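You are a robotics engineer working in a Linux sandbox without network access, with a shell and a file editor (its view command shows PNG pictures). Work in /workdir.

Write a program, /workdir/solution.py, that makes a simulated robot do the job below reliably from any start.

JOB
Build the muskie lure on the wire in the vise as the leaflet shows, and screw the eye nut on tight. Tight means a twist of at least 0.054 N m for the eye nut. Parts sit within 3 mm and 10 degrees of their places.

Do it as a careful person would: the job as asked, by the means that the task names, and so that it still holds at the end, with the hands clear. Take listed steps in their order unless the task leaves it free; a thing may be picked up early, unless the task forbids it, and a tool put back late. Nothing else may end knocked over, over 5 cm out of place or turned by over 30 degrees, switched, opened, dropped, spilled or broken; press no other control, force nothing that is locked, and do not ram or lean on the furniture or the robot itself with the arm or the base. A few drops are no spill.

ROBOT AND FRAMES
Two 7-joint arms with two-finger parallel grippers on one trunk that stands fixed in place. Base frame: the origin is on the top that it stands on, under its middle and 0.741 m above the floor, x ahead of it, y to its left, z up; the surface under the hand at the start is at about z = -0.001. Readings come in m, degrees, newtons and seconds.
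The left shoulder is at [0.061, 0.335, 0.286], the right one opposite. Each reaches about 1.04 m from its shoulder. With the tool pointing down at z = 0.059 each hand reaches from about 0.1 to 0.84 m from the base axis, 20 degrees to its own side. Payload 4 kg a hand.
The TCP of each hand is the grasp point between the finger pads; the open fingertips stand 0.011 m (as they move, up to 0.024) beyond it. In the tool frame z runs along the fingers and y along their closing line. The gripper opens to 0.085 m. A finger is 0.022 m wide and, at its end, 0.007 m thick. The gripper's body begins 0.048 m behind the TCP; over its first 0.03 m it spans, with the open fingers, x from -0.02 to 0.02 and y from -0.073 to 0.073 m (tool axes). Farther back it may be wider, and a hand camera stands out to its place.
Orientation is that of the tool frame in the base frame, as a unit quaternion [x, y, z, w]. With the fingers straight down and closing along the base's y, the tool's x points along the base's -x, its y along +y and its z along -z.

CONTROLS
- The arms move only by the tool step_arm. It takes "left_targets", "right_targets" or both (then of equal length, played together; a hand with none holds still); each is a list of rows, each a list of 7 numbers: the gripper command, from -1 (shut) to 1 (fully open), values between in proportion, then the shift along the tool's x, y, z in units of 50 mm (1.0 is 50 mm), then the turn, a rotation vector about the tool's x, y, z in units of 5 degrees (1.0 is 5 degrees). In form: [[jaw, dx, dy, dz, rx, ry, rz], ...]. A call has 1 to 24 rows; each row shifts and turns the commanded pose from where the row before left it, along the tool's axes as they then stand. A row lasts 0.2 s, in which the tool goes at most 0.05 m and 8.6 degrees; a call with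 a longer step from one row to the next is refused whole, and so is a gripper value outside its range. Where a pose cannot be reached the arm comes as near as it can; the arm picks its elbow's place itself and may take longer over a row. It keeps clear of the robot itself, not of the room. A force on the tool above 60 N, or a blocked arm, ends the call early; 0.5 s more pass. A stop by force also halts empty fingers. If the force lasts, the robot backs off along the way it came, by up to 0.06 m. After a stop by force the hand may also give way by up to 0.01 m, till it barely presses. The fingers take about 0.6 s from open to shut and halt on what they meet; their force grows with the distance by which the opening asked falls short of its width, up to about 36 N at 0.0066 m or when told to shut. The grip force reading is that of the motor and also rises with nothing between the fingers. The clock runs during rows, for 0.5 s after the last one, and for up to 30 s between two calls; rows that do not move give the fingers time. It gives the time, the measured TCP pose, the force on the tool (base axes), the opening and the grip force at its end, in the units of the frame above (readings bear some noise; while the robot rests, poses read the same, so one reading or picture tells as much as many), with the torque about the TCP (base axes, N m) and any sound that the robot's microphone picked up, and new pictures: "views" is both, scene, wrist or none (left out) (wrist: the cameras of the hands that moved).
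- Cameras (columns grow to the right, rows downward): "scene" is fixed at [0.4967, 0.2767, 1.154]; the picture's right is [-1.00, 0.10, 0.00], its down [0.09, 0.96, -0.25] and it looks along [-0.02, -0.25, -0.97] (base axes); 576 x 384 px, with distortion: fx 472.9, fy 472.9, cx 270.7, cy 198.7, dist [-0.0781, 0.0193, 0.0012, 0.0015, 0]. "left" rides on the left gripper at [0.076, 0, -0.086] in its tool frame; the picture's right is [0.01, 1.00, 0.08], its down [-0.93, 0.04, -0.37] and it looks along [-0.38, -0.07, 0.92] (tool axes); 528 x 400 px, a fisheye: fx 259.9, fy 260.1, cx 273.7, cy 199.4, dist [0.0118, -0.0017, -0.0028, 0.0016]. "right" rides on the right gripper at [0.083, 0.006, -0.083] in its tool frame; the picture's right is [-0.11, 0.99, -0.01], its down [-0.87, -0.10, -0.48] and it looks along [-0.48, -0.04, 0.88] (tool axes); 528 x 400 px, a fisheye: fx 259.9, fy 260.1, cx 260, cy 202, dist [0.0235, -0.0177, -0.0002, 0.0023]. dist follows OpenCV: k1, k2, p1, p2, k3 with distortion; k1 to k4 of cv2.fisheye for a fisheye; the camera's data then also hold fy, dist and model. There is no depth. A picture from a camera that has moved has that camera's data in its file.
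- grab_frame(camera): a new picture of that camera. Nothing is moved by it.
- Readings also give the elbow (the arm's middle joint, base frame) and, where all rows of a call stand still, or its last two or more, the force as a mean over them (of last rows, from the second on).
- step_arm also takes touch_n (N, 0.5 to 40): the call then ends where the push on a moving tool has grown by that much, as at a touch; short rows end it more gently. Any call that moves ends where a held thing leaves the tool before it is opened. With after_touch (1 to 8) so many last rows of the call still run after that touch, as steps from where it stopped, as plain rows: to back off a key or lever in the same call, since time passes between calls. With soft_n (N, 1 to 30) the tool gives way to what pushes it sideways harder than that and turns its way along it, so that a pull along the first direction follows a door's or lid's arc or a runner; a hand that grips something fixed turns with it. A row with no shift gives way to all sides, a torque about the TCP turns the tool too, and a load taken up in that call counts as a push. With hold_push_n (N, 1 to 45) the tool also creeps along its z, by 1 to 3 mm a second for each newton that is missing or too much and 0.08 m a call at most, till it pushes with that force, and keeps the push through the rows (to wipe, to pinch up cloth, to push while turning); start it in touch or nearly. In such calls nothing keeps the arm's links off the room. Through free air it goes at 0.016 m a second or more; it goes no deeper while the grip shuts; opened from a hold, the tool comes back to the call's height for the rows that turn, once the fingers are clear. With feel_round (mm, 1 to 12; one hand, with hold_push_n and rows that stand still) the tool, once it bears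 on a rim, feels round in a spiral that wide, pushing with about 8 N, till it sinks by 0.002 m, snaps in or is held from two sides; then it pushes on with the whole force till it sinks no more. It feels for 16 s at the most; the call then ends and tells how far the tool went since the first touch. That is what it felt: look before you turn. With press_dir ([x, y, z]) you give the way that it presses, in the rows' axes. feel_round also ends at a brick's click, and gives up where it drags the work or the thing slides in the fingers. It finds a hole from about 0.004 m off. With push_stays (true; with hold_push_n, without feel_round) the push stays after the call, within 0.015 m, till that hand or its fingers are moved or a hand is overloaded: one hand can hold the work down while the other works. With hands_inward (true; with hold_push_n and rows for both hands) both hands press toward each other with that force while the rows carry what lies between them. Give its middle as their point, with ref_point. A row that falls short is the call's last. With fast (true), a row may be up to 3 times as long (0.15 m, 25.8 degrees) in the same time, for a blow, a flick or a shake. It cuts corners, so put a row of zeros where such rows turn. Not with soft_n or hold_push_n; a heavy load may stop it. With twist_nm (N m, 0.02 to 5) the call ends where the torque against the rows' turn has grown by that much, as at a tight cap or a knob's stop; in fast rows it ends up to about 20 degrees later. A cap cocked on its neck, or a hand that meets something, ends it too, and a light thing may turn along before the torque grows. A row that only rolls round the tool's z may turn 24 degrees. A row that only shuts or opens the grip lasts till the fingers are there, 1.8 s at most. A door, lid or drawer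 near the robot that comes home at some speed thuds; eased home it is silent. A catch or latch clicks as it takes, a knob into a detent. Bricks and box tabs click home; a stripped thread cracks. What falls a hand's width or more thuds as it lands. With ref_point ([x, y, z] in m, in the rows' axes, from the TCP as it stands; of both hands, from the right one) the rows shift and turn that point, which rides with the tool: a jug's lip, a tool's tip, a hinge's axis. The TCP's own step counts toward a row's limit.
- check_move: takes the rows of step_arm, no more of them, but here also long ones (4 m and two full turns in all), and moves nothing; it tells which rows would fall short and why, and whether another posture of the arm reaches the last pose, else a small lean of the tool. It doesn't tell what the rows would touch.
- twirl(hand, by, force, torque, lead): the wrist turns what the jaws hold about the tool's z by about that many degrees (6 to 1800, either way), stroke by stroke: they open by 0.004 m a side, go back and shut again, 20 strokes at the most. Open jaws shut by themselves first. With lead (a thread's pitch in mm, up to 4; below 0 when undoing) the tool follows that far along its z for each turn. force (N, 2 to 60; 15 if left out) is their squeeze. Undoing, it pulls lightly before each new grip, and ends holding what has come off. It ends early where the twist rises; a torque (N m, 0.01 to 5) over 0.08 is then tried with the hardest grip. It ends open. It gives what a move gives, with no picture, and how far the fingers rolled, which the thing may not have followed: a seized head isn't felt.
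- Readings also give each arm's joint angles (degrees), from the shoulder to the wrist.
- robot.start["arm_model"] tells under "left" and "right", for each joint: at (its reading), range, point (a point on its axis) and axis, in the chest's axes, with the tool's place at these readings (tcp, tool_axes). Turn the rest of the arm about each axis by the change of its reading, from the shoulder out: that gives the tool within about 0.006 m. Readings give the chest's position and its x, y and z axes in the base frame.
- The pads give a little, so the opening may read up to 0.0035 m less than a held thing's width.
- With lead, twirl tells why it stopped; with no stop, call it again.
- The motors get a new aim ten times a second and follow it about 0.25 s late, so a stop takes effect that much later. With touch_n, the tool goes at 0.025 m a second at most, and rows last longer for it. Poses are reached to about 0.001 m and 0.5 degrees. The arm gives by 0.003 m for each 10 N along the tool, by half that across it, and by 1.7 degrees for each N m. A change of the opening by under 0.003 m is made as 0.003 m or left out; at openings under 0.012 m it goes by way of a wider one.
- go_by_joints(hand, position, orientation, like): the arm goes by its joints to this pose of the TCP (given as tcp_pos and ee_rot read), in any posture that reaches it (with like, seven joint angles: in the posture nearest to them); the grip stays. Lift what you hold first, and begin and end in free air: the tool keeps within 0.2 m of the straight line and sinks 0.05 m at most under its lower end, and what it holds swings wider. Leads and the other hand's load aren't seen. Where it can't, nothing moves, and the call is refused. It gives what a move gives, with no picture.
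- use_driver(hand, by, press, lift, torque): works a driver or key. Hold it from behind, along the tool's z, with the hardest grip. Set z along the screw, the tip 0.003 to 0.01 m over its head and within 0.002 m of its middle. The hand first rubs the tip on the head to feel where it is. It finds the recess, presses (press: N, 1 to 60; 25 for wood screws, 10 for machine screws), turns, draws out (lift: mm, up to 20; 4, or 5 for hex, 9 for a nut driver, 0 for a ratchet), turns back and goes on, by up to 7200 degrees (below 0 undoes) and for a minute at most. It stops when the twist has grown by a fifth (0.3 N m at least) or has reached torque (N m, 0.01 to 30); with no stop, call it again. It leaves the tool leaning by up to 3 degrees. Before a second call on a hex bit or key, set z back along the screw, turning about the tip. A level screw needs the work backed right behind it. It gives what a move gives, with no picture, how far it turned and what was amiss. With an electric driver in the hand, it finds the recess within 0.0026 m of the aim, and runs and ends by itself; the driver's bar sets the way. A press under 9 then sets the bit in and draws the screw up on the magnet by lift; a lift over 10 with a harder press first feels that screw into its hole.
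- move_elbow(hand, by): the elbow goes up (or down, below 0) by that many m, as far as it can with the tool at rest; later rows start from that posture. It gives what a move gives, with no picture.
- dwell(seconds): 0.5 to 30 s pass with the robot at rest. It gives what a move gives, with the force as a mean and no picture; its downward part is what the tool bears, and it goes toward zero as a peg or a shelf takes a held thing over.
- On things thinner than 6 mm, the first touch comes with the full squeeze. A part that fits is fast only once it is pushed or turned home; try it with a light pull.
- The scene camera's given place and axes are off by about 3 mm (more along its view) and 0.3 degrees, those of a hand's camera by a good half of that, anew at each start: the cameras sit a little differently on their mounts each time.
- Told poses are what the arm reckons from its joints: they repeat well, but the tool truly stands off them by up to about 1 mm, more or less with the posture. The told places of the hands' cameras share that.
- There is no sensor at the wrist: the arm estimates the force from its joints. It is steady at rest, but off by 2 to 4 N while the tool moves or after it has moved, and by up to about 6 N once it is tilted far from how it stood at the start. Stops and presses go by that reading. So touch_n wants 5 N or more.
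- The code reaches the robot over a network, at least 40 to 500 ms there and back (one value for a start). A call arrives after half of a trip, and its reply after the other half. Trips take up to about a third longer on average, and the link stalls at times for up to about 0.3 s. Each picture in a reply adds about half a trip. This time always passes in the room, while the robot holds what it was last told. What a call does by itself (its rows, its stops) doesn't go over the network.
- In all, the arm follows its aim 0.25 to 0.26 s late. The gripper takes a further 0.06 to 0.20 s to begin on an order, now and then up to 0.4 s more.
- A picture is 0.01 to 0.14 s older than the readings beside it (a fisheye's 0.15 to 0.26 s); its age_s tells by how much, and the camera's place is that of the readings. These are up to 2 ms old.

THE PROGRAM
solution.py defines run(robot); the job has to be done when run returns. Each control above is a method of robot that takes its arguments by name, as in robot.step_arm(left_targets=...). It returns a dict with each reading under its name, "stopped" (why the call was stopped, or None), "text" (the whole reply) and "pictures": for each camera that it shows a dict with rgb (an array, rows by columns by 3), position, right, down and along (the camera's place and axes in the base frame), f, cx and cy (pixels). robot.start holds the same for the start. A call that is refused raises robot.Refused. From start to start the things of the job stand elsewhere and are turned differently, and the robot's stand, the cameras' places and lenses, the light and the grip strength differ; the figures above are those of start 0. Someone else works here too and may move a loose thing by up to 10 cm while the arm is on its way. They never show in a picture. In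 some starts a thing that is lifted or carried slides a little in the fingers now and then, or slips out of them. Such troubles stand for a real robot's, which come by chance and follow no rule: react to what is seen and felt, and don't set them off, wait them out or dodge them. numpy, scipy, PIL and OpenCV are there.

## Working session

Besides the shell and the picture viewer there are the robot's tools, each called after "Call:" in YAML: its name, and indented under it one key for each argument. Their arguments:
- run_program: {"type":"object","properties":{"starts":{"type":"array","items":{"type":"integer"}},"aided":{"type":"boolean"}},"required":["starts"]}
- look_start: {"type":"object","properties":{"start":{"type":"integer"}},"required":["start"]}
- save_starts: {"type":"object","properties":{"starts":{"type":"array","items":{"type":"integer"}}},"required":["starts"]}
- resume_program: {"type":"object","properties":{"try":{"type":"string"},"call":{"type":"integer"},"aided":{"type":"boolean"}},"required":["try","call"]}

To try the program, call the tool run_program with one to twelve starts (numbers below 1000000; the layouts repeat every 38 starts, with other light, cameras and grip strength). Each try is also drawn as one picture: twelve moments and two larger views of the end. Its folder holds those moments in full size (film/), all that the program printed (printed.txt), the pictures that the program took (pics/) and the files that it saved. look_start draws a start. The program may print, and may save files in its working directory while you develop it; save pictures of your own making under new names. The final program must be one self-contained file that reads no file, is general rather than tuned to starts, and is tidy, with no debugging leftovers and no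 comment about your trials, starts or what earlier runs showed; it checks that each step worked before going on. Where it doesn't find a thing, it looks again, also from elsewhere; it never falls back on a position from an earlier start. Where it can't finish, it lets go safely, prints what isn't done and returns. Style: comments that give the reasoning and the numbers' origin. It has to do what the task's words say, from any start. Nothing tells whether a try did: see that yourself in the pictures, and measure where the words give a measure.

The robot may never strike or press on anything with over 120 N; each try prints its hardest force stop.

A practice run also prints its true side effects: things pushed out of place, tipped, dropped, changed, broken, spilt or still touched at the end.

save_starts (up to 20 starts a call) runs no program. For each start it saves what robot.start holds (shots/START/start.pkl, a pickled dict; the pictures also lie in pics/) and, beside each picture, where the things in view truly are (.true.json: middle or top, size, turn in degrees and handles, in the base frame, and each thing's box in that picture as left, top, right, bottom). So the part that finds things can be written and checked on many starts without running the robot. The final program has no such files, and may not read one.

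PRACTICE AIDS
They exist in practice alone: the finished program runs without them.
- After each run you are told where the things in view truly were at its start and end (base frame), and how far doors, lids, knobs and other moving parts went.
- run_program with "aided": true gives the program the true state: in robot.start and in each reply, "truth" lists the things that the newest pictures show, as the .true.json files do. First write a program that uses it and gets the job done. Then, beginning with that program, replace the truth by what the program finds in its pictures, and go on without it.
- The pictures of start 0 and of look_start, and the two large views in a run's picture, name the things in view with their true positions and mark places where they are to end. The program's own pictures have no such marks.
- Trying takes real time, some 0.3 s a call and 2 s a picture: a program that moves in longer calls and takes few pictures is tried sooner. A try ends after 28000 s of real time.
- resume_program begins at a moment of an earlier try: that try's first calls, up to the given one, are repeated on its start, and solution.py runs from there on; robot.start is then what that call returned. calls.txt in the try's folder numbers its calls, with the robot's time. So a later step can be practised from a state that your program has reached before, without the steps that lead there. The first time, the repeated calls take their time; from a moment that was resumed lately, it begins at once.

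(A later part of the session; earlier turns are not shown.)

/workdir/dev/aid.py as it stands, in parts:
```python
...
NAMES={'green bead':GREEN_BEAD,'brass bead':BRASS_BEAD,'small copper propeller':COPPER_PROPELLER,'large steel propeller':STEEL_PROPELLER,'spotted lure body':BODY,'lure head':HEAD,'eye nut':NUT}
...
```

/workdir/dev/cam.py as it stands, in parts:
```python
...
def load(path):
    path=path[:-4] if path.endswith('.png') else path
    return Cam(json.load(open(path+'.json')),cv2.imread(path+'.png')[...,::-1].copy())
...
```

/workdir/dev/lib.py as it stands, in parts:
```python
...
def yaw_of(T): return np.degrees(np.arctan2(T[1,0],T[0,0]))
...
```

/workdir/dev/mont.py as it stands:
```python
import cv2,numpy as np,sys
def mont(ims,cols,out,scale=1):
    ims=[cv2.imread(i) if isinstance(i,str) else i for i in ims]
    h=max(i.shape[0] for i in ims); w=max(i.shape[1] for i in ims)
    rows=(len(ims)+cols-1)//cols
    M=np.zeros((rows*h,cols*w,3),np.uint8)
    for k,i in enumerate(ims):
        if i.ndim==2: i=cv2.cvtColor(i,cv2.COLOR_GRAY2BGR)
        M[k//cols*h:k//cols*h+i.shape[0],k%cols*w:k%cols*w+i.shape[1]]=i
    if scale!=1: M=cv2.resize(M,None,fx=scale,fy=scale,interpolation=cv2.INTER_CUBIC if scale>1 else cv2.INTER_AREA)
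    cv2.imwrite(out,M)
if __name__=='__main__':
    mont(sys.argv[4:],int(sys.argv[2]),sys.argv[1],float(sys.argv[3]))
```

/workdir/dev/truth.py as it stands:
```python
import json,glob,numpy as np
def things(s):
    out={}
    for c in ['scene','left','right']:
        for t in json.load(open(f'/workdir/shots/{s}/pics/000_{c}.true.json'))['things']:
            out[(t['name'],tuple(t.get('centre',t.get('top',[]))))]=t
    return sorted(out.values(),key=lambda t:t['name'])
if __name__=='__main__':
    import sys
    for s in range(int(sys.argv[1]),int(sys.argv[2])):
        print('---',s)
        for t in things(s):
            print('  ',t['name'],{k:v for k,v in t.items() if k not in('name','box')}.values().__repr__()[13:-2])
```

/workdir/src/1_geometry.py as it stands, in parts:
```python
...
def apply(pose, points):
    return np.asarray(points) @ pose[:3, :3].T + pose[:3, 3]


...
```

```bash
cd /workdir; cat src/7_job.py
```

```text
# ---------------------------------------------------------------- the job
PLAY = 0.012          # the jaws come down this much wider than a part
PAD_LIFT = 1.5 * MM   # between the pads and the surface: the arm's 1 mm and a little more
STAND_OFF = 0.04      # from here the part shows whole over the fingertips
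TWIST = 0.1           # N m; well over the 0.054 asked, and enough for twirl to use its hardest grip


class Job:
    def __init__(self, robot):
        self.robot, self.readings = robot, robot.start
        self.arms = {hand: Arm(self, hand) for hand in SIDE}
        self.bench = None
        self.loose = []   # parts that lie about
        self.stack = []   # parts on the wire

    def call(self, control, **arguments):
        self.readings = getattr(self.robot, control)(**arguments)
        return self.readings

    def other(self, arm):
        return next(each for each in self.arms.values() if each is not arm)

    def hull(self, part):
        return scaled(part.pose, self.bench.size) @ part.kind.hull

    def obstacles(self, arm, but=None, in_transit=False):
        """All that `arm` must not touch, with the table first."""
        boxes = [*self.bench.boxes(), *TRUNK_BOXES, *COLUMN_BOXES["left"], *COLUMN_BOXES["right"],
                 *(grown(self.hull(part), MM) for part in self.loose + self.stack if part is not but)]
        if in_transit:
            boxes[0] = shift(z=OVER_PARTS) @ boxes[0]
        return np.array(boxes)

    def take_turn(self, arm):
        self.other(arm).park()

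    # ---- looking round

    def first_look(self):
        """Both hands look outward, back and far ahead from about their starting height. Together
        with the starting views that shows all within reach, and each camera in three rolls."""
        views = {hand: [arm.view(self.robot.start)] for hand, arm in self.arms.items()}
        for x, heading, tilt in ((0.40, -90, 0), (0.40, 0, 0), (0.56, 0, 45)):
            rows = {hand: arm.rows([shift(x, 0.15 * SIDE[hand], 0.44) @ pointing(heading * SIDE[hand], tilt)])
                    for hand, arm in self.arms.items()}
            count = max(map(len, rows.values())) + 2
            reply = self.call("step_arm", views="wrist", **{
                f"{hand}_targets": rows[hand] + arm.still(count - len(rows[hand])) for hand, arm in self.arms.items()})
            for hand, arm in self.arms.items():
                views[hand].append(arm.view(reply))
        return views

    def correct_cameras(self, views, errors):
        for hand, arm in self.arms.items():
            arm.mount_error = errors[hand] @ arm.mount_error
            arm.camera = arm.mount_error @ inv(views[hand][0].tool) @ views[hand][0].told
            for view in views[hand]:
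                view.correct(arm.mount_error)

    def look_from(self, arm, eye, target):
        """A list with the view, or an empty one if the arm can't get its camera there."""
        _, joints = arm.viewpoint(eye, target)
        if joints is None:
            return []
        self.take_turn(arm)
        arm.travel(joints)
        return [arm.look()]

    def look_down_on(self, spots):
        """Views from just over the wire's height, by whichever arm is better placed for each."""
        def cost(arm, spot):
            return arm.viewpoint(spot + 0.37 * UP, spot)[0] + 3 * norm(spot - SHOULDER[arm.hand])

        chosen = [min(self.arms.values(), key=lambda arm: cost(arm, spot)) for spot in spots]
        return {arm.hand: [view for spot, best in zip(spots, chosen) if best is arm
                           for view in self.look_from(arm, spot + 0.37 * UP, spot)]
                for arm in sorted(self.arms.values(), key=lambda arm: arm.parked)}

    def survey_spots(self):
        """A ring that covers both boards and a hand's width round them."""
        table = frame(self.bench.vise[:3, 3], self.bench.wall[:3, :3])
        return apply(table, [(0.1, y, 0) for y in (-0.3, -0.1, 0.1, 0.3)] + [(-0.1, y, 0) for y in (0.3, 0.1, -0.1, -0.3)])

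    def measure_wire(self, arm):
        """Each arm finds the tip for itself, because each misjudges its own place a little."""
        bench = self.bench
        tip = apply(scaled(bench.vise, bench.size), WIRE_HEIGHT * MM * UP)
        views = [view for side in (-100, 0, 100) for view in self.look_from(
            arm, tip + apply(turn("z", bearing(SHOULDER[arm.hand] - tip) + side), (0.09, 0, 0.14)), tip - 0.03 * UP)]
        if len(views) > 1:
            pose, _, share = fit_pose(views, WIRE_SHAPE, bench.vise, bench.size, (1.5, 1.5, 1.5, 0, 0, 0, 0), (3, 2, 2))
            arm.tip = tip + (pose - bench.vise)[:3, 3]

    def survey(self):
        views = self.first_look()
        self.correct_cameras(views, {hand: mount_shift(views[hand]) for hand in views})
        self.bench = Bench(sum(views.values(), []))
        self.correct_cameras(views, self.bench.refine(views))
        near = self.look_down_on(self.survey_spots())
        views = {hand: views[hand] + near[hand] for hand in views}
        self.correct_cameras(views, self.bench.refine(views))
        self.loose = self.find_parts(sum(views.values(), []))
        for arm in sorted(self.arms.values(), key=lambda arm: arm.parked):
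            self.measure_wire(arm)

    # ---- planning

    def seat(self):
        """Height of the top of what is on the wire."""
        return self.bench.table + self.bench.size * (SEAT_HEIGHT * MM + sum(part.kind.height for part in self.stack))

    def width(self, kind):
        return kind.width * MM * self.bench.size

    def grasp(self, part, heading, tilt):
        """The tool's pose on a part. The waist goes as deep between the pads as their lowest
        corner leaves room for."""
        size = scaled(part.pose, self.bench.size)
        tool = frame(apply(size, part.kind.waist * MM * UP), part.pose[:3, :3]) @ pointing(heading, tilt)
        down = -tool[2, :3]
        room = (tool[2, 3] - apply(size, part.kind.points)[:, 2].min() - PAD_LIFT
                - abs(down[1]) * (self.width(part.kind) / 2 + PLAY))
        depth = np.clip(room / (abs(down[0]) + abs(down[2])), 1.5 * MM, 9 * MM)
        return tool @ shift(np.clip(4 * down[0], -1, 1) * (depth - 0.011), 0, depth - fingertip(self.width(part.kind)))

    def way_in(self, grasp):
        """Poses from over the loose things to a grasp."""
        near = grasp @ shift(z=-STAND_OFF)
        return [shift(z=max(self.bench.table + OVER_PARTS + 0.05 - near[2, 3], 0.02)) @ near, near, grasp]

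    def on_wire(self, arm, held, yaw, height):
        """The tool's pose that has the held part upright on the wire's axis."""
        return shift(*arm.tip[:2], height) @ turn("z", yaw) @ inv(held.pose)

    def plan_threading(self, arm, held):
        """Ways to put a held part on, as (cost, joint angles over the wire, yaw, height to let go)."""
        obstacles, hand = self.obstacles(arm), arm.hand_boxes(self.width(held.kind) + PLAY)
        # The leaflet's view from above has the propellers along the vise.
        step = 180 if held.kind in (COPPER_PROPELLER, STEEL_PROPELLER) else 15
        falls = [fall for fall in (0.002, 0.02, 0.035, 0.05, 0.09, 0.13) if self.seat() + fall < arm.tip[2]]
        ways = []
        for yaw in bearing(self.bench.vise[:3, 0]) + np.arange(0, 360, step):
            for fall in falls:
                heights = np.linspace(arm.tip[2] + 0.025, self.seat() + fall, 3)
                poses = [self.on_wire(arm, held, yaw, height) for height in heights]
                cost, joints = arm.reach([*poses, poses[-1] @ shift(z=-STAND_OFF)], hand, obstacles)
                if joints is not None:
                    ways.append((cost + (fall / 0.05) ** 2, joints, yaw, heights[-1]))
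                    if cost < 3:
                        break
        return ways

    def plan_pick(self, part):
        """The arm and grasp that do best at both ends, as (cost, arm, joint angles, heading, tilt)."""
        kind, plans = part.kind, []
        for arm, tilt in itertools.product(self.arms.values(), range(-105, 106, 15)):
            obstacles = self.obstacles(arm, but=part)
            hand = np.vstack([arm.hand_boxes(self.width(kind) + PLAY), finger_boxes(self.width(kind))[:2]])
            ways = None
            for heading in range(0, 360, 15 if kind.is_round else 180):
                grasp = self.grasp(part, heading, tilt)
                if arm.tip is None or grasp[2, 2] > -0.3 or abs(grasp[2, 1]) > 0.6:
                    continue
                cost, joints = arm.reach(self.way_in(grasp) + [shift(z=0.12) @ grasp], hand, obstacles)
                if joints is None:
                    continue
                held = Part(kind, inv(grasp) @ part.pose)
                ways = self.plan_threading(arm, held) if ways is None else ways
                cost += abs(tilt - kind.best_tilt) / 25 + 10 * abs(grasp[2, 1]) + arm.way_cost(joints)
                plans += [(cost + way[0] + arm.way_cost(way[1], joints), arm, joints, heading, tilt) for way in ways]
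        if not plans:
            raise Trouble(f"no arm can take the {kind.name} to the wire")
        return min(plans, key=lambda plan: plan[0])

    # ---- picking and threading

    def pick(self, part):
        _, arm, joints, heading, tilt = self.plan_pick(part)
        self.take_turn(arm)
        arm.travel(joints)
        views = [arm.look()]
        self.relocate(views, part)
        arm.grip(self.width(part.kind) + PLAY)
        arm.move(self.way_in(self.grasp(part, heading, tilt))[1])
        views.append(arm.look())
        self.relocate(views, part)
        grasp = self.grasp(part, heading, tilt)
        arm.move(grasp @ shift(z=-0.018), step=0.012)
        if arm.feel_to(grasp):
            if norm((arm.pose - grasp)[:3, 3]) > 0.004:
                raise Trouble(f"the fingers met something before the {part.kind.name}")
            arm.move(shift(z=PAD_LIFT) @ arm.pose)
        arm.grip(0)
        arm.held = Part(part.kind, inv(arm.pose) @ part.pose)
        self.check_width(arm)
        arm.rise()
        self.check_hold(arm)
        self.loose.remove(part)
        return arm

    def check_width(self, arm):
        if abs(arm.opening - self.width(arm.held.kind)) > 0.0035:
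            raise Trouble(f"the jaws read {arm.opening / MM:.0f} mm, which is not the {arm.held.kind.name}")

    def bring_over_wire(self, arm):
        ways = self.plan_threading(arm, arm.held)
        if not ways:
            raise Trouble(f"the {arm.held.kind.name} can't be brought to the wire as it is held")
        _, joints, yaw, height = min(ways, key=lambda way: way[0] + arm.way_cost(way[1]))
        arm.travel(joints)
        return yaw, height

    def find_tip(self, arm, yaw, depth):
        """Lower the held part till the tip is `depth` inside it. If it lands on its rim, try round
        about in steps of the countersink's reach."""
        for aside in MM * np.array([(0, 0), (0, 0), (2.5, 0), (-2.5, 0), (0, 2.5), (0, -2.5), (5, 0), (-5, 0)]):
            self.check_hold(arm)
            offset = shift(*apply(turn("z", bearing(arm.pose[:3, 1]) + 90), (*aside, 0)))
            arm.move(offset @ self.on_wire(arm, arm.held, yaw, arm.tip[2] + 0.007), step=0.01)
            arm.feel_to(offset @ self.on_wire(arm, arm.held, yaw, arm.tip[2] - depth - 0.004), step=0.002)
            self.check_width(arm)
            if (arm.pose @ arm.held.pose)[2, 3] < arm.tip[2] - depth:
                return
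            arm.move(shift(z=0.015) @ arm.pose)
        raise Trouble(f"the {arm.held.kind.name} does not go onto the wire")

    def let_go(self, arm, yaw, height):
        part = Part(arm.held.kind, shift(*arm.tip[:2], height) @ turn("z", yaw))
        arm.grip(self.width(part.kind) + PLAY)
        arm.held = None
        arm.move(arm.pose @ shift(z=-STAND_OFF), step=0.015)
        self.check_seated(arm, part)
        self.stack.append(part)
        arm.move(shift(z=max(arm.tip[2] + 0.05 - arm.pose[2, 3], 0)) @ arm.pose)
        arm.grip(OPEN)

    def thread(self, arm):
        yaw, height = self.bring_over_wire(arm)
        if arm.held.kind is NUT:
            self.find_tip(arm, yaw, 0.002)
            self.let_go(arm, yaw, (arm.pose @ arm.held.pose)[2, 3])
        else:
            self.find_tip(arm, yaw, 0.006)
            arm.feel_to(shift(z=height - (arm.pose @ arm.held.pose)[2, 3]) @ arm.pose, step=0.008, newtons=15)
            self.let_go(arm, yaw, self.seat())

    # ---- the nut

    def tighten(self):
        """Take the eye by its flats from above and turn it half a turn at a time. twirl feels the
        seat well, but opens too little to go back round the eye, so that is done here."""
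        nut, plans = self.stack[-1], []
        wide = self.width(NUT) + PLAY
        for arm, heading in itertools.product(self.arms.values(), (0, 180)):
            if arm.tip is not None:
                eye = frame((*arm.tip[:2], nut.pose[2, 3] + NUT.waist * MM * self.bench.size), nut.pose[:3, :3])
                grasp = eye @ pointing(heading, 0) @ shift(z=-0.018)
                cost, joints = arm.reach([shift(z=0.03) @ grasp, grasp], arm.hand_boxes(wide), self.obstacles(arm, but=nut))
                if joints is not None:
                    plans.append((cost + joints[6] * JOINT_SIGNS[arm.hand][6] / 60 + arm.parked, arm, joints, grasp))
        if not plans:
            raise Trouble("no arm reaches the eye nut from above")
        _, arm, joints, grasp = min(plans, key=lambda plan: plan[0])
        self.take_turn(arm)
        arm.grip(wide)
        arm.travel(joints)
        turned = 0
        for _ in range(30):
            arm.move(grasp, step=0.01)
            room = JOINT_HIGH[6] - 12 - arm.joints[6] * JOINT_SIGNS[arm.hand][6]
            reply = self.call("twirl", hand=arm.hand, by=float(min(room, 300)), force=15, torque=TWIST, lead=0.5)
            turned += reply["fingers rolled"]
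            if reply["stopped"]:
                break
            grasp = shift(*arm.tip[:2], arm.pose[2, 3]) @ pointing(bearing(arm.pose[:3, 0]) + 180, 0)
            arm.grip(wide)
            arm.play([[arm.jaw, 0, 0, 0, 0, 0, -4.5]] * 8)
        print("turned", turned)
        arm.grip(wide)
        arm.move(shift(z=0.03) @ arm.pose)

    def build(self):
        self.survey()
        for kind in LURE + [NUT]:
            self.thread(self.pick(next(part for part in self.loose if part.kind is kind)))
        self.tighten()
        for arm in self.arms.values():
            arm.park()
```

```bash
cd /workdir; cat dev/lib.py dev/aid.py dev/fake.py dev/f2.py dev/build.sh dev/a4.py
```

```text
import os; os.environ["OMP_NUM_THREADS"]=os.environ["OPENBLAS_NUM_THREADS"]="1"
import glob,pickle,json,sys,time,os
for f in sorted(glob.glob('/workdir/src/[0-9]_*.py')): exec(compile(open(f).read(),f,'exec'))
from mont import mont
from truth import things
import cam as _cam
def tool_of(rep,h): return frame(rep[h+'_tcp_pos'],Rotation.from_quat(rep[h+'_ee_rot']).as_matrix())
def start(s): return pickle.load(open(f'/workdir/shots/{s}/start.pkl','rb'))
def views_of(rep,err=None):
    return [View(rep['pictures'][h],tool_of(rep,h),rep[h+'_opening'],np.eye(4) if err is None else err[h]) for h in SIDE if h in rep.get('pictures',{})]
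class SceneView(View):
    def __init__(s,p):
        View.__init__(s,p,np.eye(4),0.08,np.eye(4)); s.c=_cam.Cam(p); s.clear=np.ones(s.rgb.shape[:2],np.float32)
    def project(s,P): return s.c.project(P)
def pic(v,g=0.7):
    im=v.rgb/max(np.percentile(v.rgb,97),1)*0.9
    return (255*np.clip(im,0,1)**g).astype(np.uint8)[...,::-1].copy()
def crop(v,centre,half,Z,marks=(),g=0.7):
    u=np.round(centre).astype(int); M=np.float32([[Z,0,(half-u[0]+.5)*Z-.5],[0,Z,(half-u[1]+.5)*Z-.5]])
    im=cv2.warpAffine(pic(v,g),M,(int(2*half*Z),)*2,flags=cv2.INTER_CUBIC)
    for px,col in marks:
        for q in px: cv2.circle(im,tuple(((M[:,:2]@q+M[:,2])*16).round().astype(int).tolist()),14,col,-1,cv2.LINE_AA,4)
    return im
def label(im,t): cv2.putText(im,str(t),(3,13),0,0.45,(0,0,0),3); cv2.putText(im,str(t),(3,13),0,0.45,(255,255,255),1); return im
np.set_printoptions(suppress=True,linewidth=160,precision=4)
def oldviews(run,err=None):
    out=[]; last=None
    for t,r in pickle.load(open(glob.glob(f'/workdir/runs/{run}*/log.pkl')[0],'rb')):
        if 'left_tcp_pos' in r: last=r
        for h in SIDE:
            if h in r.get('pictures',{}):
                v=View(r['pictures'][h],tool_of(last,h),last[h+'_opening'],np.eye(4) if err is None else err[h]); v.hand=h; v.truth=r.get('truth'); out.append(v)
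    return out
def yaw_of(T): return np.degrees(np.arctan2(T[1,0],T[0,0]))
def draw_bench(v,b):
    im=pic(v)
    for S,T in [(VISE_SHAPE,scaled(b.vise,b.size))]+[(BOARD_SHAPE,scaled(x,b.size)) for x in b.boards]+[(LEAFLET_SHAPE,b.leaflet)]:
        for q in v.outline(S,T)[1]: cv2.circle(im,tuple(q.round().astype(int).tolist()),1,(0,0,255),-1)
    for q in v.project(apply(b.wall,[(0,y,0) for y in np.linspace(-.7,.7,100)])):
        if abs(q).max()<1e4: cv2.circle(im,tuple(q.round().astype(int).tolist()),2,(0,255,0),-1)
    return im
# ======================= development aids
import pickle, time, traceback
NAMES={'green bead':GREEN_BEAD,'brass bead':BRASS_BEAD,'small copper propeller':COPPER_PROPELLER,'large steel propeller':STEEL_PROPELLER,'spotted lure body':BODY,'lure head':HEAD,'eye nut':NUT}
def true_part(t,size):
    k=NAMES[t['name']]; tilt=t['tilt']
    if tilt>170 and k not in(BODY,HEAD): tilt=0
    return Part(k,shift(*t['centre'])@turn('z',t['yaw'])@turn('x',tilt)@turn('z',-90*(k is NUT))@shift(z=-k.height*size/2))
exec(open("/workdir/dev/lib.py").read())
exec(open('/workdir/dev/aid.py').read())
BENCH=pickle.load(open('/workdir/dev/benches.pkl','rb'))
class Fake:
    class Refused(Exception): pass
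    def __init__(s,n):
        s.start=start(n); s.q={h:np.array(s.start[h+'_joint angles']) for h in SIDE}; s.w={h:0.085 for h in SIDE}; s.t=0; s.job=None; s.warn=[]
    def rep(s,**k):
        r=dict(stopped=None,time=s.t,**k)
        for h in SIDE:
            T=forward(h,s.q[h])[0]; r.update({h+'_tcp_pos':T[:3,3],h+'_ee_rot':Rotation.from_matrix(T[:3,:3]).as_quat(),h+'_joint angles':s.q[h].copy(),h+'_opening':s.w[h]})
        return r
    def to(s,h,T):
        Q=postures(h,T,np.arange(-120,121,2.)); d=np.nan_to_num(norm(Q-s.q[h],axis=1),nan=1e9); k=d.argmin()
        if d[k]>60 or ((Q[k]<JOINT_LOW)|(Q[k]>JOINT_HIGH)).any(): s.warn.append(('short',h,traceback.extract_stack()[-7].name,s.q[h].round()))
        if d[k]<1e8: s.q[h]=Q[k]
    def step_arm(s,**k):
        for h in SIDE:
            T=forward(h,s.q[h])[0]
            for r in k.get(h+'_targets',[]):
                T=T@frame(np.array(r[1:4])*.05,Rotation.from_rotvec(np.array(r[4:])*5,degrees=True).as_matrix()); s.to(h,T); s.w[h]=max((r[0]+1)/2*.085,0.012); s.t+=.2
        s.t+=.8; return s.rep()
    def go_by_joints(s,hand,like,**k):
        s.t+=abs(s.q[hand]-like).max()/18+.8; s.q[hand]=np.array(like); return s.rep()
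    def twirl(s,hand,by,**k):
        for i in range(20): s.to(hand,forward(hand,s.q[hand])[0]@turn('z',by/20))
        s.t+=by/25; s.n=getattr(s,'n',0)+by; r=s.rep(); r['fingers rolled']=by; r['stopped']='rose to the torque' if s.n>1950 else None; return r
Arm.view=lambda s,r:None
class FJob(Job):
    def relocate(s,*a): pass
    def check_hold(s,*a): pass
    def check_width(s,*a): pass
    def check_seated(s,*a): pass
    def plan_pick(s,part):
        p=Job.plan_pick(s,part); s.out.append('%s:%s%d(%.1f)'%(part.kind.name[:3],p[1].hand[0].upper(),p[4],p[0])); return p
    def bring_over_wire(s,arm):
        y,h=Job.bring_over_wire(s,arm); s.out[-1]+='f%.0f'%((h-s.seat())*1e3) if h-s.seat()>.01 else ''; return y,h
    def measure_wire(s,arm):
        global fit_pose
        fit_pose=lambda v,S,T,*a:(T,1,1); Job.measure_wire(s,arm)
    def survey(s):
        for h,a in s.arms.items():
            v=views_of(s.robot.start)[h=='right']; a.camera=inv(v.tool)@v.told
        s.first_look(); s.bench=Bench.__new__(Bench); s.bench.__dict__=dict(BENCH[s.n%38]); T=s.truth
        z=min(t['foot_top_z'][0] for t in T if t['tilt']<5); s.bench.vise[2,3]=z
        for b in s.bench.boards: b[2,3]=z
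        n=s.look_down_on(s.survey_spots()); s.out.append('views %d+%d'%(len(n['left']),len(n['right'])))
        s.loose=[true_part(t,s.bench.size) for t in T if t['name'] in NAMES]
        for arm in sorted(s.arms.values(), key=lambda arm: arm.parked): s.measure_wire(arm)
        s.out.append(''.join(h[0] for h,a in s.arms.items() if a.tip is not None)+' t%.0f'%s.robot.t)
def one(n):
    r=Fake(n); j=FJob(r); j.n=n; j.out=[]; j.truth=things(n); t=time.time()
    try:
        j.survey()
        for k in LURE+[NUT]:
            p=[p for p in j.loose if p.kind is k]
            try:
                if not p: raise Trouble('unseen')
                j.thread(j.pick(p[0]))
            except Trouble as e:
                j.out.append('!!%s!!'%e); j.stack.append(Part(k,shift(*j.bench.vise[:2,3],j.seat())))
                for a in j.arms.values(): a.held=None
        j.tighten()
    except Trouble as e: j.out.append('!!%s!!'%e)
    return '%d %s T%.0f cpu%.0f %s'%(n,' '.join(j.out),r.t,time.time()-t,r.warn[:1] or '')
if __name__=='__main__':
    from multiprocessing import Pool
    cv2.setNumThreads(1)
    for x in Pool(2).imap(one,[int(a) for a in sys.argv[1:]] or range(38)): print(x,flush=True)
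exec(open('/workdir/dev/fake.py').read().split("if __name__")[0])
ON=['table']+['vise%d'%i for i in range(5)]+['wire','b0','b1']+['peg']*8+['leaf','stand','wall']+['trunk']*4+['col']*4
def worst(A,O):
    g,i,j=min((gap(A[i:i+1],O[j:j+1]),i,j) for i in range(len(A)) for j in range(len(O)))
    return '%.1f h%d %s'%(g*1e3,i,ON[j] if j<len(ON) else j-len(O))
r0=Arm.route
def route(s,goal):
    try: return r0(s,goal)
    except Trouble:
        O=np.vstack([s.job.obstacles(s,in_transit=True),s.job.other(s).boxes()])
        for q in(s.joints,goal):
            T,e,w=forward(s.hand,q); print('  ',s.job.n,s.hand,traceback.extract_stack()[-3].name,q.round(),T[:3,3].round(2),worst(T@s.hand_boxes(s.opening),O),'|',worst(link_boxes(s.hand,e,w),O))
        raise
Arm.route=route
if __name__=='__main__':
    from multiprocessing import Pool
    for x in Pool(2).imap(one,[int(a) for a in sys.argv[1:]]): print(x[-150:],flush=True)
#!/bin/sh
# usage: build.sh [extra files]  -> solution.py
cd /workdir && cat src/[0-9]_*.py "$@" > solution.py
from lib import *
from multiprocessing import Pool
cv2.setNumThreads(1)
def one(s):
    st=start(s)
    if s in(0,3,6,15): V=oldviews(f'014_start{s}')
    else: V=views_of(st)+[SceneView(st['pictures']['scene'])]
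    t=time.time(); b=Bench(V); T=things(s)
    lf=[x for x in T if x['name']=='lure leaflet']
    print(s,'%.2f %.2f w %.2f'%(b.lscore,b.lshare,b.wscore),lf and ((b.leaflet@LEAFLET_BOX)[:3,3]-lf[0]['centre']).round(3),'wall d %.3f ang %.0f sh %.3f'%(-apply(inv(b.wall),b.vise[:3,3])[0],(yaw_of(b.wall)-bearing((b.boards[0]-b.boards[1])[:3,3]))%180-90,min(-apply(inv(b.wall),p)[0] for p in SHOULDER.values())),flush=True)
    return b,label(draw_bench(SceneView(st['pictures']['scene']),b),s)
R=Pool(2).map(one,range(38),1)
pickle.dump([r[0].__dict__ for r in R],open('benches.pkl','wb'))
mont([r[1] for r in R],7,'../view/a.png',0.48)
```

View /workdir/start0/pics/000_scene.png

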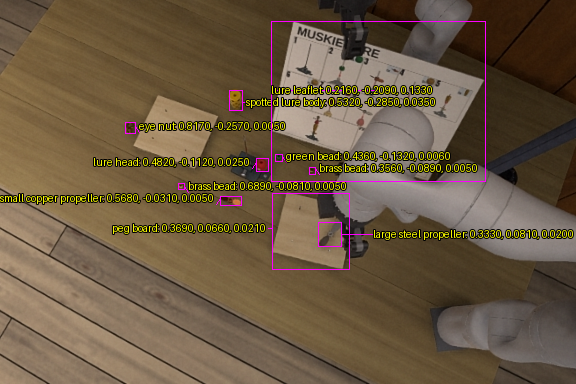

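```bash
cd /workdir/dev; sed -i "s/worst(link_boxes(s.hand,e,w),O))/worst(link_boxes(s.hand,e,w),O),flush=True)/" f2.py; timeout 560 python f2.py 0 5 6 8 10 13 17 18 26 28 36
```

```text
   0 left bring_over_wire [ 67.  44.   0. 117. -63. -49.  19.] [ 0.47 -0.11  0.14] 2.3 h1 -19 | 27.8 h0 col
   0 left bring_over_wire [ 62.  29.   0. 111. -76. -39.  46.] [ 0.5  -0.11  0.26] 25.1 h0 wire | 30.8 h0 col
20 spo:R0(2.4)f35 bra:R30(2.7)f20 red:L60(7.0) !!the left arm finds no free way!! ste:L30(3.8) !!no arm can take the eye nut to the wire!! T555 cpu13 
   5 right look_from [ 51.  38.   0.  62.  15.  81. -94.] [0.48 0.06 0.27] 50.0 h0 table | 26.1 h0 col
   5 right look_from [  81.   45.    0.   68.   37.   93. -128.] [0.32 0.11 0.24] 33.4 h10 -2 | -1.5 h1 -2
5 views 5+3 !!the right arm finds no free way!! T74 cpu17 
turned 2121.904871196817
   6 left look_from [  45.   23.    0.  113.   75.   31. -108.] [0.55 0.06 0.23] 50.0 h0 table | 33.5 h0 col
   6 left look_from [  56.   56.    0.   48.   45.   84. -103.] [ 0.6  -0.07  0.23] 13.9 h10 -14 | -29.1 h1 -12
6 views 3+4 !!the left arm finds no free way!! T103 cpu17 
   8 left pick [  95.   40.    0.   80.   40.   84. -128.] [ 0.22 -0.14  0.23] 32.6 h10 -2 | 16.7 h1 -2
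   8 left pick [ 39.  42.   0.  99. 146. -75. -30.] [ 0.22 -0.01  0.14] -3.3 h5 wire | 25.6 h0 col
   10 left look_from [  64.   45.    0.   51.   -0.   84. -144.] [ 0.32 -0.22  0.24] 40.8 h0 wire | 26.9 h0 col
   10 left look_from [  83.   58.    0.   38.   29.   91. -103.] [ 0.29 -0.28  0.21] -19.0 h10 -2 | -30.0 h1 -2
!the left arm finds no free way!! cop:L-15(12.6)f130 bra:L45(3.2)f20 spo:L0(2.3)f35 bra:R30(2.7)f20 red:R15(1.6) ste:L0(4.4) eye:R-75(6.7) T555 cpu29 
10 views 2+6 !!the left arm finds no free way!! T110 cpu11 [('short', 'right', 'worker', array([ -42.,   -4.,  -19.,   82.,   -2.,  102., -165.]))]
turned 2020.3168003632327
   17 right pick [-90.   6.   0.  77.  -0.  97.   0.] [ 0.06 -0.69  0.43] 50.0 h0 table | 49.4 h0 col
   13 left look_from [  52.   18.    0.   95.   -9.   54. -148.] [ 0.33 -0.08  0.26] 50.0 h0 table | 37.2 h0 col
   17 right pick [ 89.  31.   0. 100.  14.  38. -47.] [0.11 0.19 0.14] 26.1 h14 col | 37.7 h0 col
   13 left look_from [  82.   49.    0.   67.   37.   92. -130.] [ 0.31 -0.12  0.21] 16.5 h10 -2 | -20.6 h1 -2
13 views 5+3 !!the left arm finds no free way!! T118 cpu16 
   17 right pick [-90.   6.   0.  77.  -0.  97.   0.] [ 0.06 -0.69  0.43] 50.0 h0 table | 49.4 h0 col
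   17 right pick [ 35.  39.   0. 103. 145. -73. -29.] [ 0.22 -0.01  0.14] 34.5 h0 table | 26.6 h0 col
   17 right pick [-90.   6.   0.  77.  -0.  97.   0.] [ 0.06 -0.69  0.43] 50.0 h0 table | 49.4 h0 col
   17 right pick [  62.   62.    0.   36.   14.   85. -103.] [0.44 0.22 0.14] 36.6 h0 table | 29.7 h0 col
5(3.2) !!the right arm finds no free way!! !!no arm can take the steel propeller to the wire!! !!no arm can take the eye nut to the wire!! T436 cpu28 
turned 2079.7389188957764
   26 right look_from [  10.  -15.  -45.  123.   -4.   81. -152.] [ 0.12 -0.21  0.27] 15.4 h12 col | 42.2 h0 col
   26 right look_from [  97.   42.    0.   77.   29.   96. -143.] [0.16 0.08 0.23] 24.4 h10 -2 | -7.4 h1 -2
   18 right pick [-90.   6.   0.  77.  -0.  97.   0.] [ 0.06 -0.69  0.43] 50.0 h0 table | 49.4 h0 col
   18 right pick [ 45.  38.   0.  87. -17.  60. 114.] [0.36 0.08 0.14] -2.3 h7 wire | 25.9 h0 col
L60(4.8) cop:R15(12.1) !!the right arm finds no free way!! bra:L60(8.6) spo:R0(2.8)f35 !!unseen!! red:R15(1.3) ste:L30(3.0) eye:L-75(13.0) T516 cpu44 
26 views 4+4 !!the right arm finds no free way!! T100 cpu16 
   28 left look_from [  26.   27.    0.   79.   -0.   74. -146.] [0.5  0.11 0.27] 46.7 h0 wire | 33.2 h0 col
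   28 left look_from [  52.   46.    0.   68.   41.   88. -121.] [0.53 0.06 0.24] 17.2 h10 -12 | -25.7 h1 -12
28 views 5+3 !!the left arm finds no free way!! T104 cpu17 
turned 2040.8007709867518
   36 right bring_over_wire [  74.   50.    0.   68.   33.   67. -108.] [0.37 0.19 0.14] 21.5 h0 table | 30.4 h0 col
   36 right bring_over_wire [  87.   41.    0.   66.   24.   91. -127.] [0.21 0.15 0.25] 6.5 h10 -2 | -4.8 h1 -2
turned 1990.0324526713305
 way!! red:L105(13.5)f20 ste:R15(4.3) eye:L-45(5.5) T675 cpu30 [('short', 'left', 'worker', array([   3.,    7.,   26.,   84.,   -3.,   89., -165.]))]
```

```bash
cd /workdir/dev; cat > a7.py <<'E'
exec(open("/workdir/dev/lib.py").read())
exec(open('/workdir/dev/aid.py').read())
B=pickle.load(open('benches.pkl','rb'))
for s in range(38):
    T=[t for t in things(s) if t['name'] in NAMES]; v=B[s]['vise']; z=min(t['foot_top_z'][0] for t in things(s) if t['tilt']<5)
    o=[]
    for t in T:
        l=apply(inv(v),t['centre']); 
        d=min([norm(np.subtract(t['centre'],u['centre'])[:2]) for u in T if u is not t])
        if norm(l[:2])<.085 or (t['tilt']>4 and not(t['name']=='eye nut' and abs(t['tilt']-103)<3)) or d<.04: o.append('%s(%.0f,%.0f z%.0f t%.0f n%.0f)'%(t['name'].split()[-2][:4]+t['name'].split()[-1][:4],*(l[:2]*1e3),(t['centre'][2]-z)*1e3,t['tilt'],d*1e3))
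    print(s,len(T),v[:2,3].round(2),'%.0f'%yaw_of(v),' '.join(o))
E
python a7.py
```

```text
0 8 [ 0.52 -0.11] 147 greebead(57,59 z7 t0 n50) lurehead(29,17 z26 t0 n50)
1 8 [0.26 0.16] 99 brasbead(57,63 z5 t0 n93) brasbead(-104,-27 z5 t0 n37) eyenut(68,-29 z5 t103 n93) greebead(-68,-34 z7 t0 n37)
2 8 [ 0.27 -0.02] 89 lurebody(-49,35 z36 t0 n118)
3 8 [ 0.43 -0.11] 174 brasbead(46,67 z5 t0 n66) eyenut(0,-64 z5 t103 n61)
4 8 [ 0.29 -0.18] 167 lurehead(28,46 z14 t0 n107) coppprop(-43,-34 z6 t0 n98)
5 8 [0.38 0.04] 32 brasbead(39,-70 z6 t0 n76) lurehead(-52,-23 z19 t17 n103)
6 7 [0.63 0.01] 171 brasbead(31,63 z5 t0 n81)
7 8 [ 0.24 -0.02] 101 greebead(73,-34 z7 t0 n64)
8 8 [ 0.28 -0.08] 120 coppprop(-32,74 z6 t0 n88)
9 8 [0.3 0.1] 72 steeprop(79,-30 z6 t0 n70) lurebody(-53,41 z36 t0 n129)
10 8 [ 0.39 -0.22] 146 brasbead(-83,1 z5 t0 n101) eyenut(115,-41 z5 t103 n37) steeprop(6,49 z6 t180 n78) lurebody(78,-43 z34 t0 n37)
11 7 [0.67 0.11] 177 eyenut(-49,42 z5 t103 n81) coppprop(31,27 z16 t0 n81)
12 7 [0.27 0.05] 97 
13 8 [ 0.37 -0.06] 0 brasbead(25,78 z5 t0 n65) lurehead(-36,99 z13 t100 n65)
14 8 [ 0.39 -0.01] 12 lurebody(-7,-67 z34 t0 n83)
15 6 [0.64 0.2 ] 15 lurehead(-61,-46 z14 t0 n98)
16 6 [ 0.44 -0.05] 2 lurehead(47,51 z14 t0 n86) coppprop(-46,-51 z6 t0 n76)
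17 8 [0.2  0.09] 54 eyenut(16,61 z5 t103 n72)
18 7 [ 0.35 -0.01] 9 brasbead(29,19 z15 t0 n70)
19 8 [ 0.15 -0.05] 99 eyenut(-20,43 z8 t88 n149)
20 8 [0.29 0.13] 46 greebead(43,21 z7 t0 n53)
21 8 [0.24 0.13] 92 brasbead(-29,-30 z16 t0 n136)
22 8 [0.37 0.04] 37 brasbead(-47,67 z6 t0 n59) eyenut(6,-56 z6 t103 n133) lurehead(12,77 z16 t0 n59)
23 8 [0.61 0.16] 10 eyenut(-39,15 z9 t78 n87)
24 8 [ 0.21 -0.14] 135 greebead(50,-69 z7 t0 n108)
25 8 [ 0.25 -0.06] 80 brasbead(7,81 z6 t0 n72) brasbead(-137,-113 z6 t180 n65) lurehead(-7,-68 z15 t108 n93)
26 8 [0.23 0.03] 87 
27 8 [ 0.4  -0.03] 12 brasbead(-49,59 z5 t0 n104)
28 8 [0.54 0.14] 11 brasbead(-28,24 z16 t0 n88) coppprop(48,69 z6 t0 n88)
29 8 [0.24 0.06] 83 lurebody(-41,70 z37 t0 n122)
30 8 [0.62 0.06] -1 eyenut(58,28 z5 t103 n57) steeprop(-38,-40 z6 t0 n57)
31 8 [ 0.52 -0.04] 2 
32 8 [0.28 0.08] 82 coppprop(43,18 z11 t34 n122)
33 8 [ 0.61 -0.16] 170 brasbead(69,28 z6 t180 n102) greebead(-33,17 z17 t0 n99)
34 8 [ 0.42 -0.1 ] 175 
35 8 [ 0.64 -0.04] 161 brasbead(-32,-15 z15 t0 n62) eyenut(53,-32 z5 t103 n44) lurebody(16,-55 z35 t0 n44)
36 8 [0.21 0.15] 83 lurehead(3,-56 z13 t108 n91)
37 8 [0.6  0.09] 1 brasbead(-46,-66 z6 t0 n144)
```

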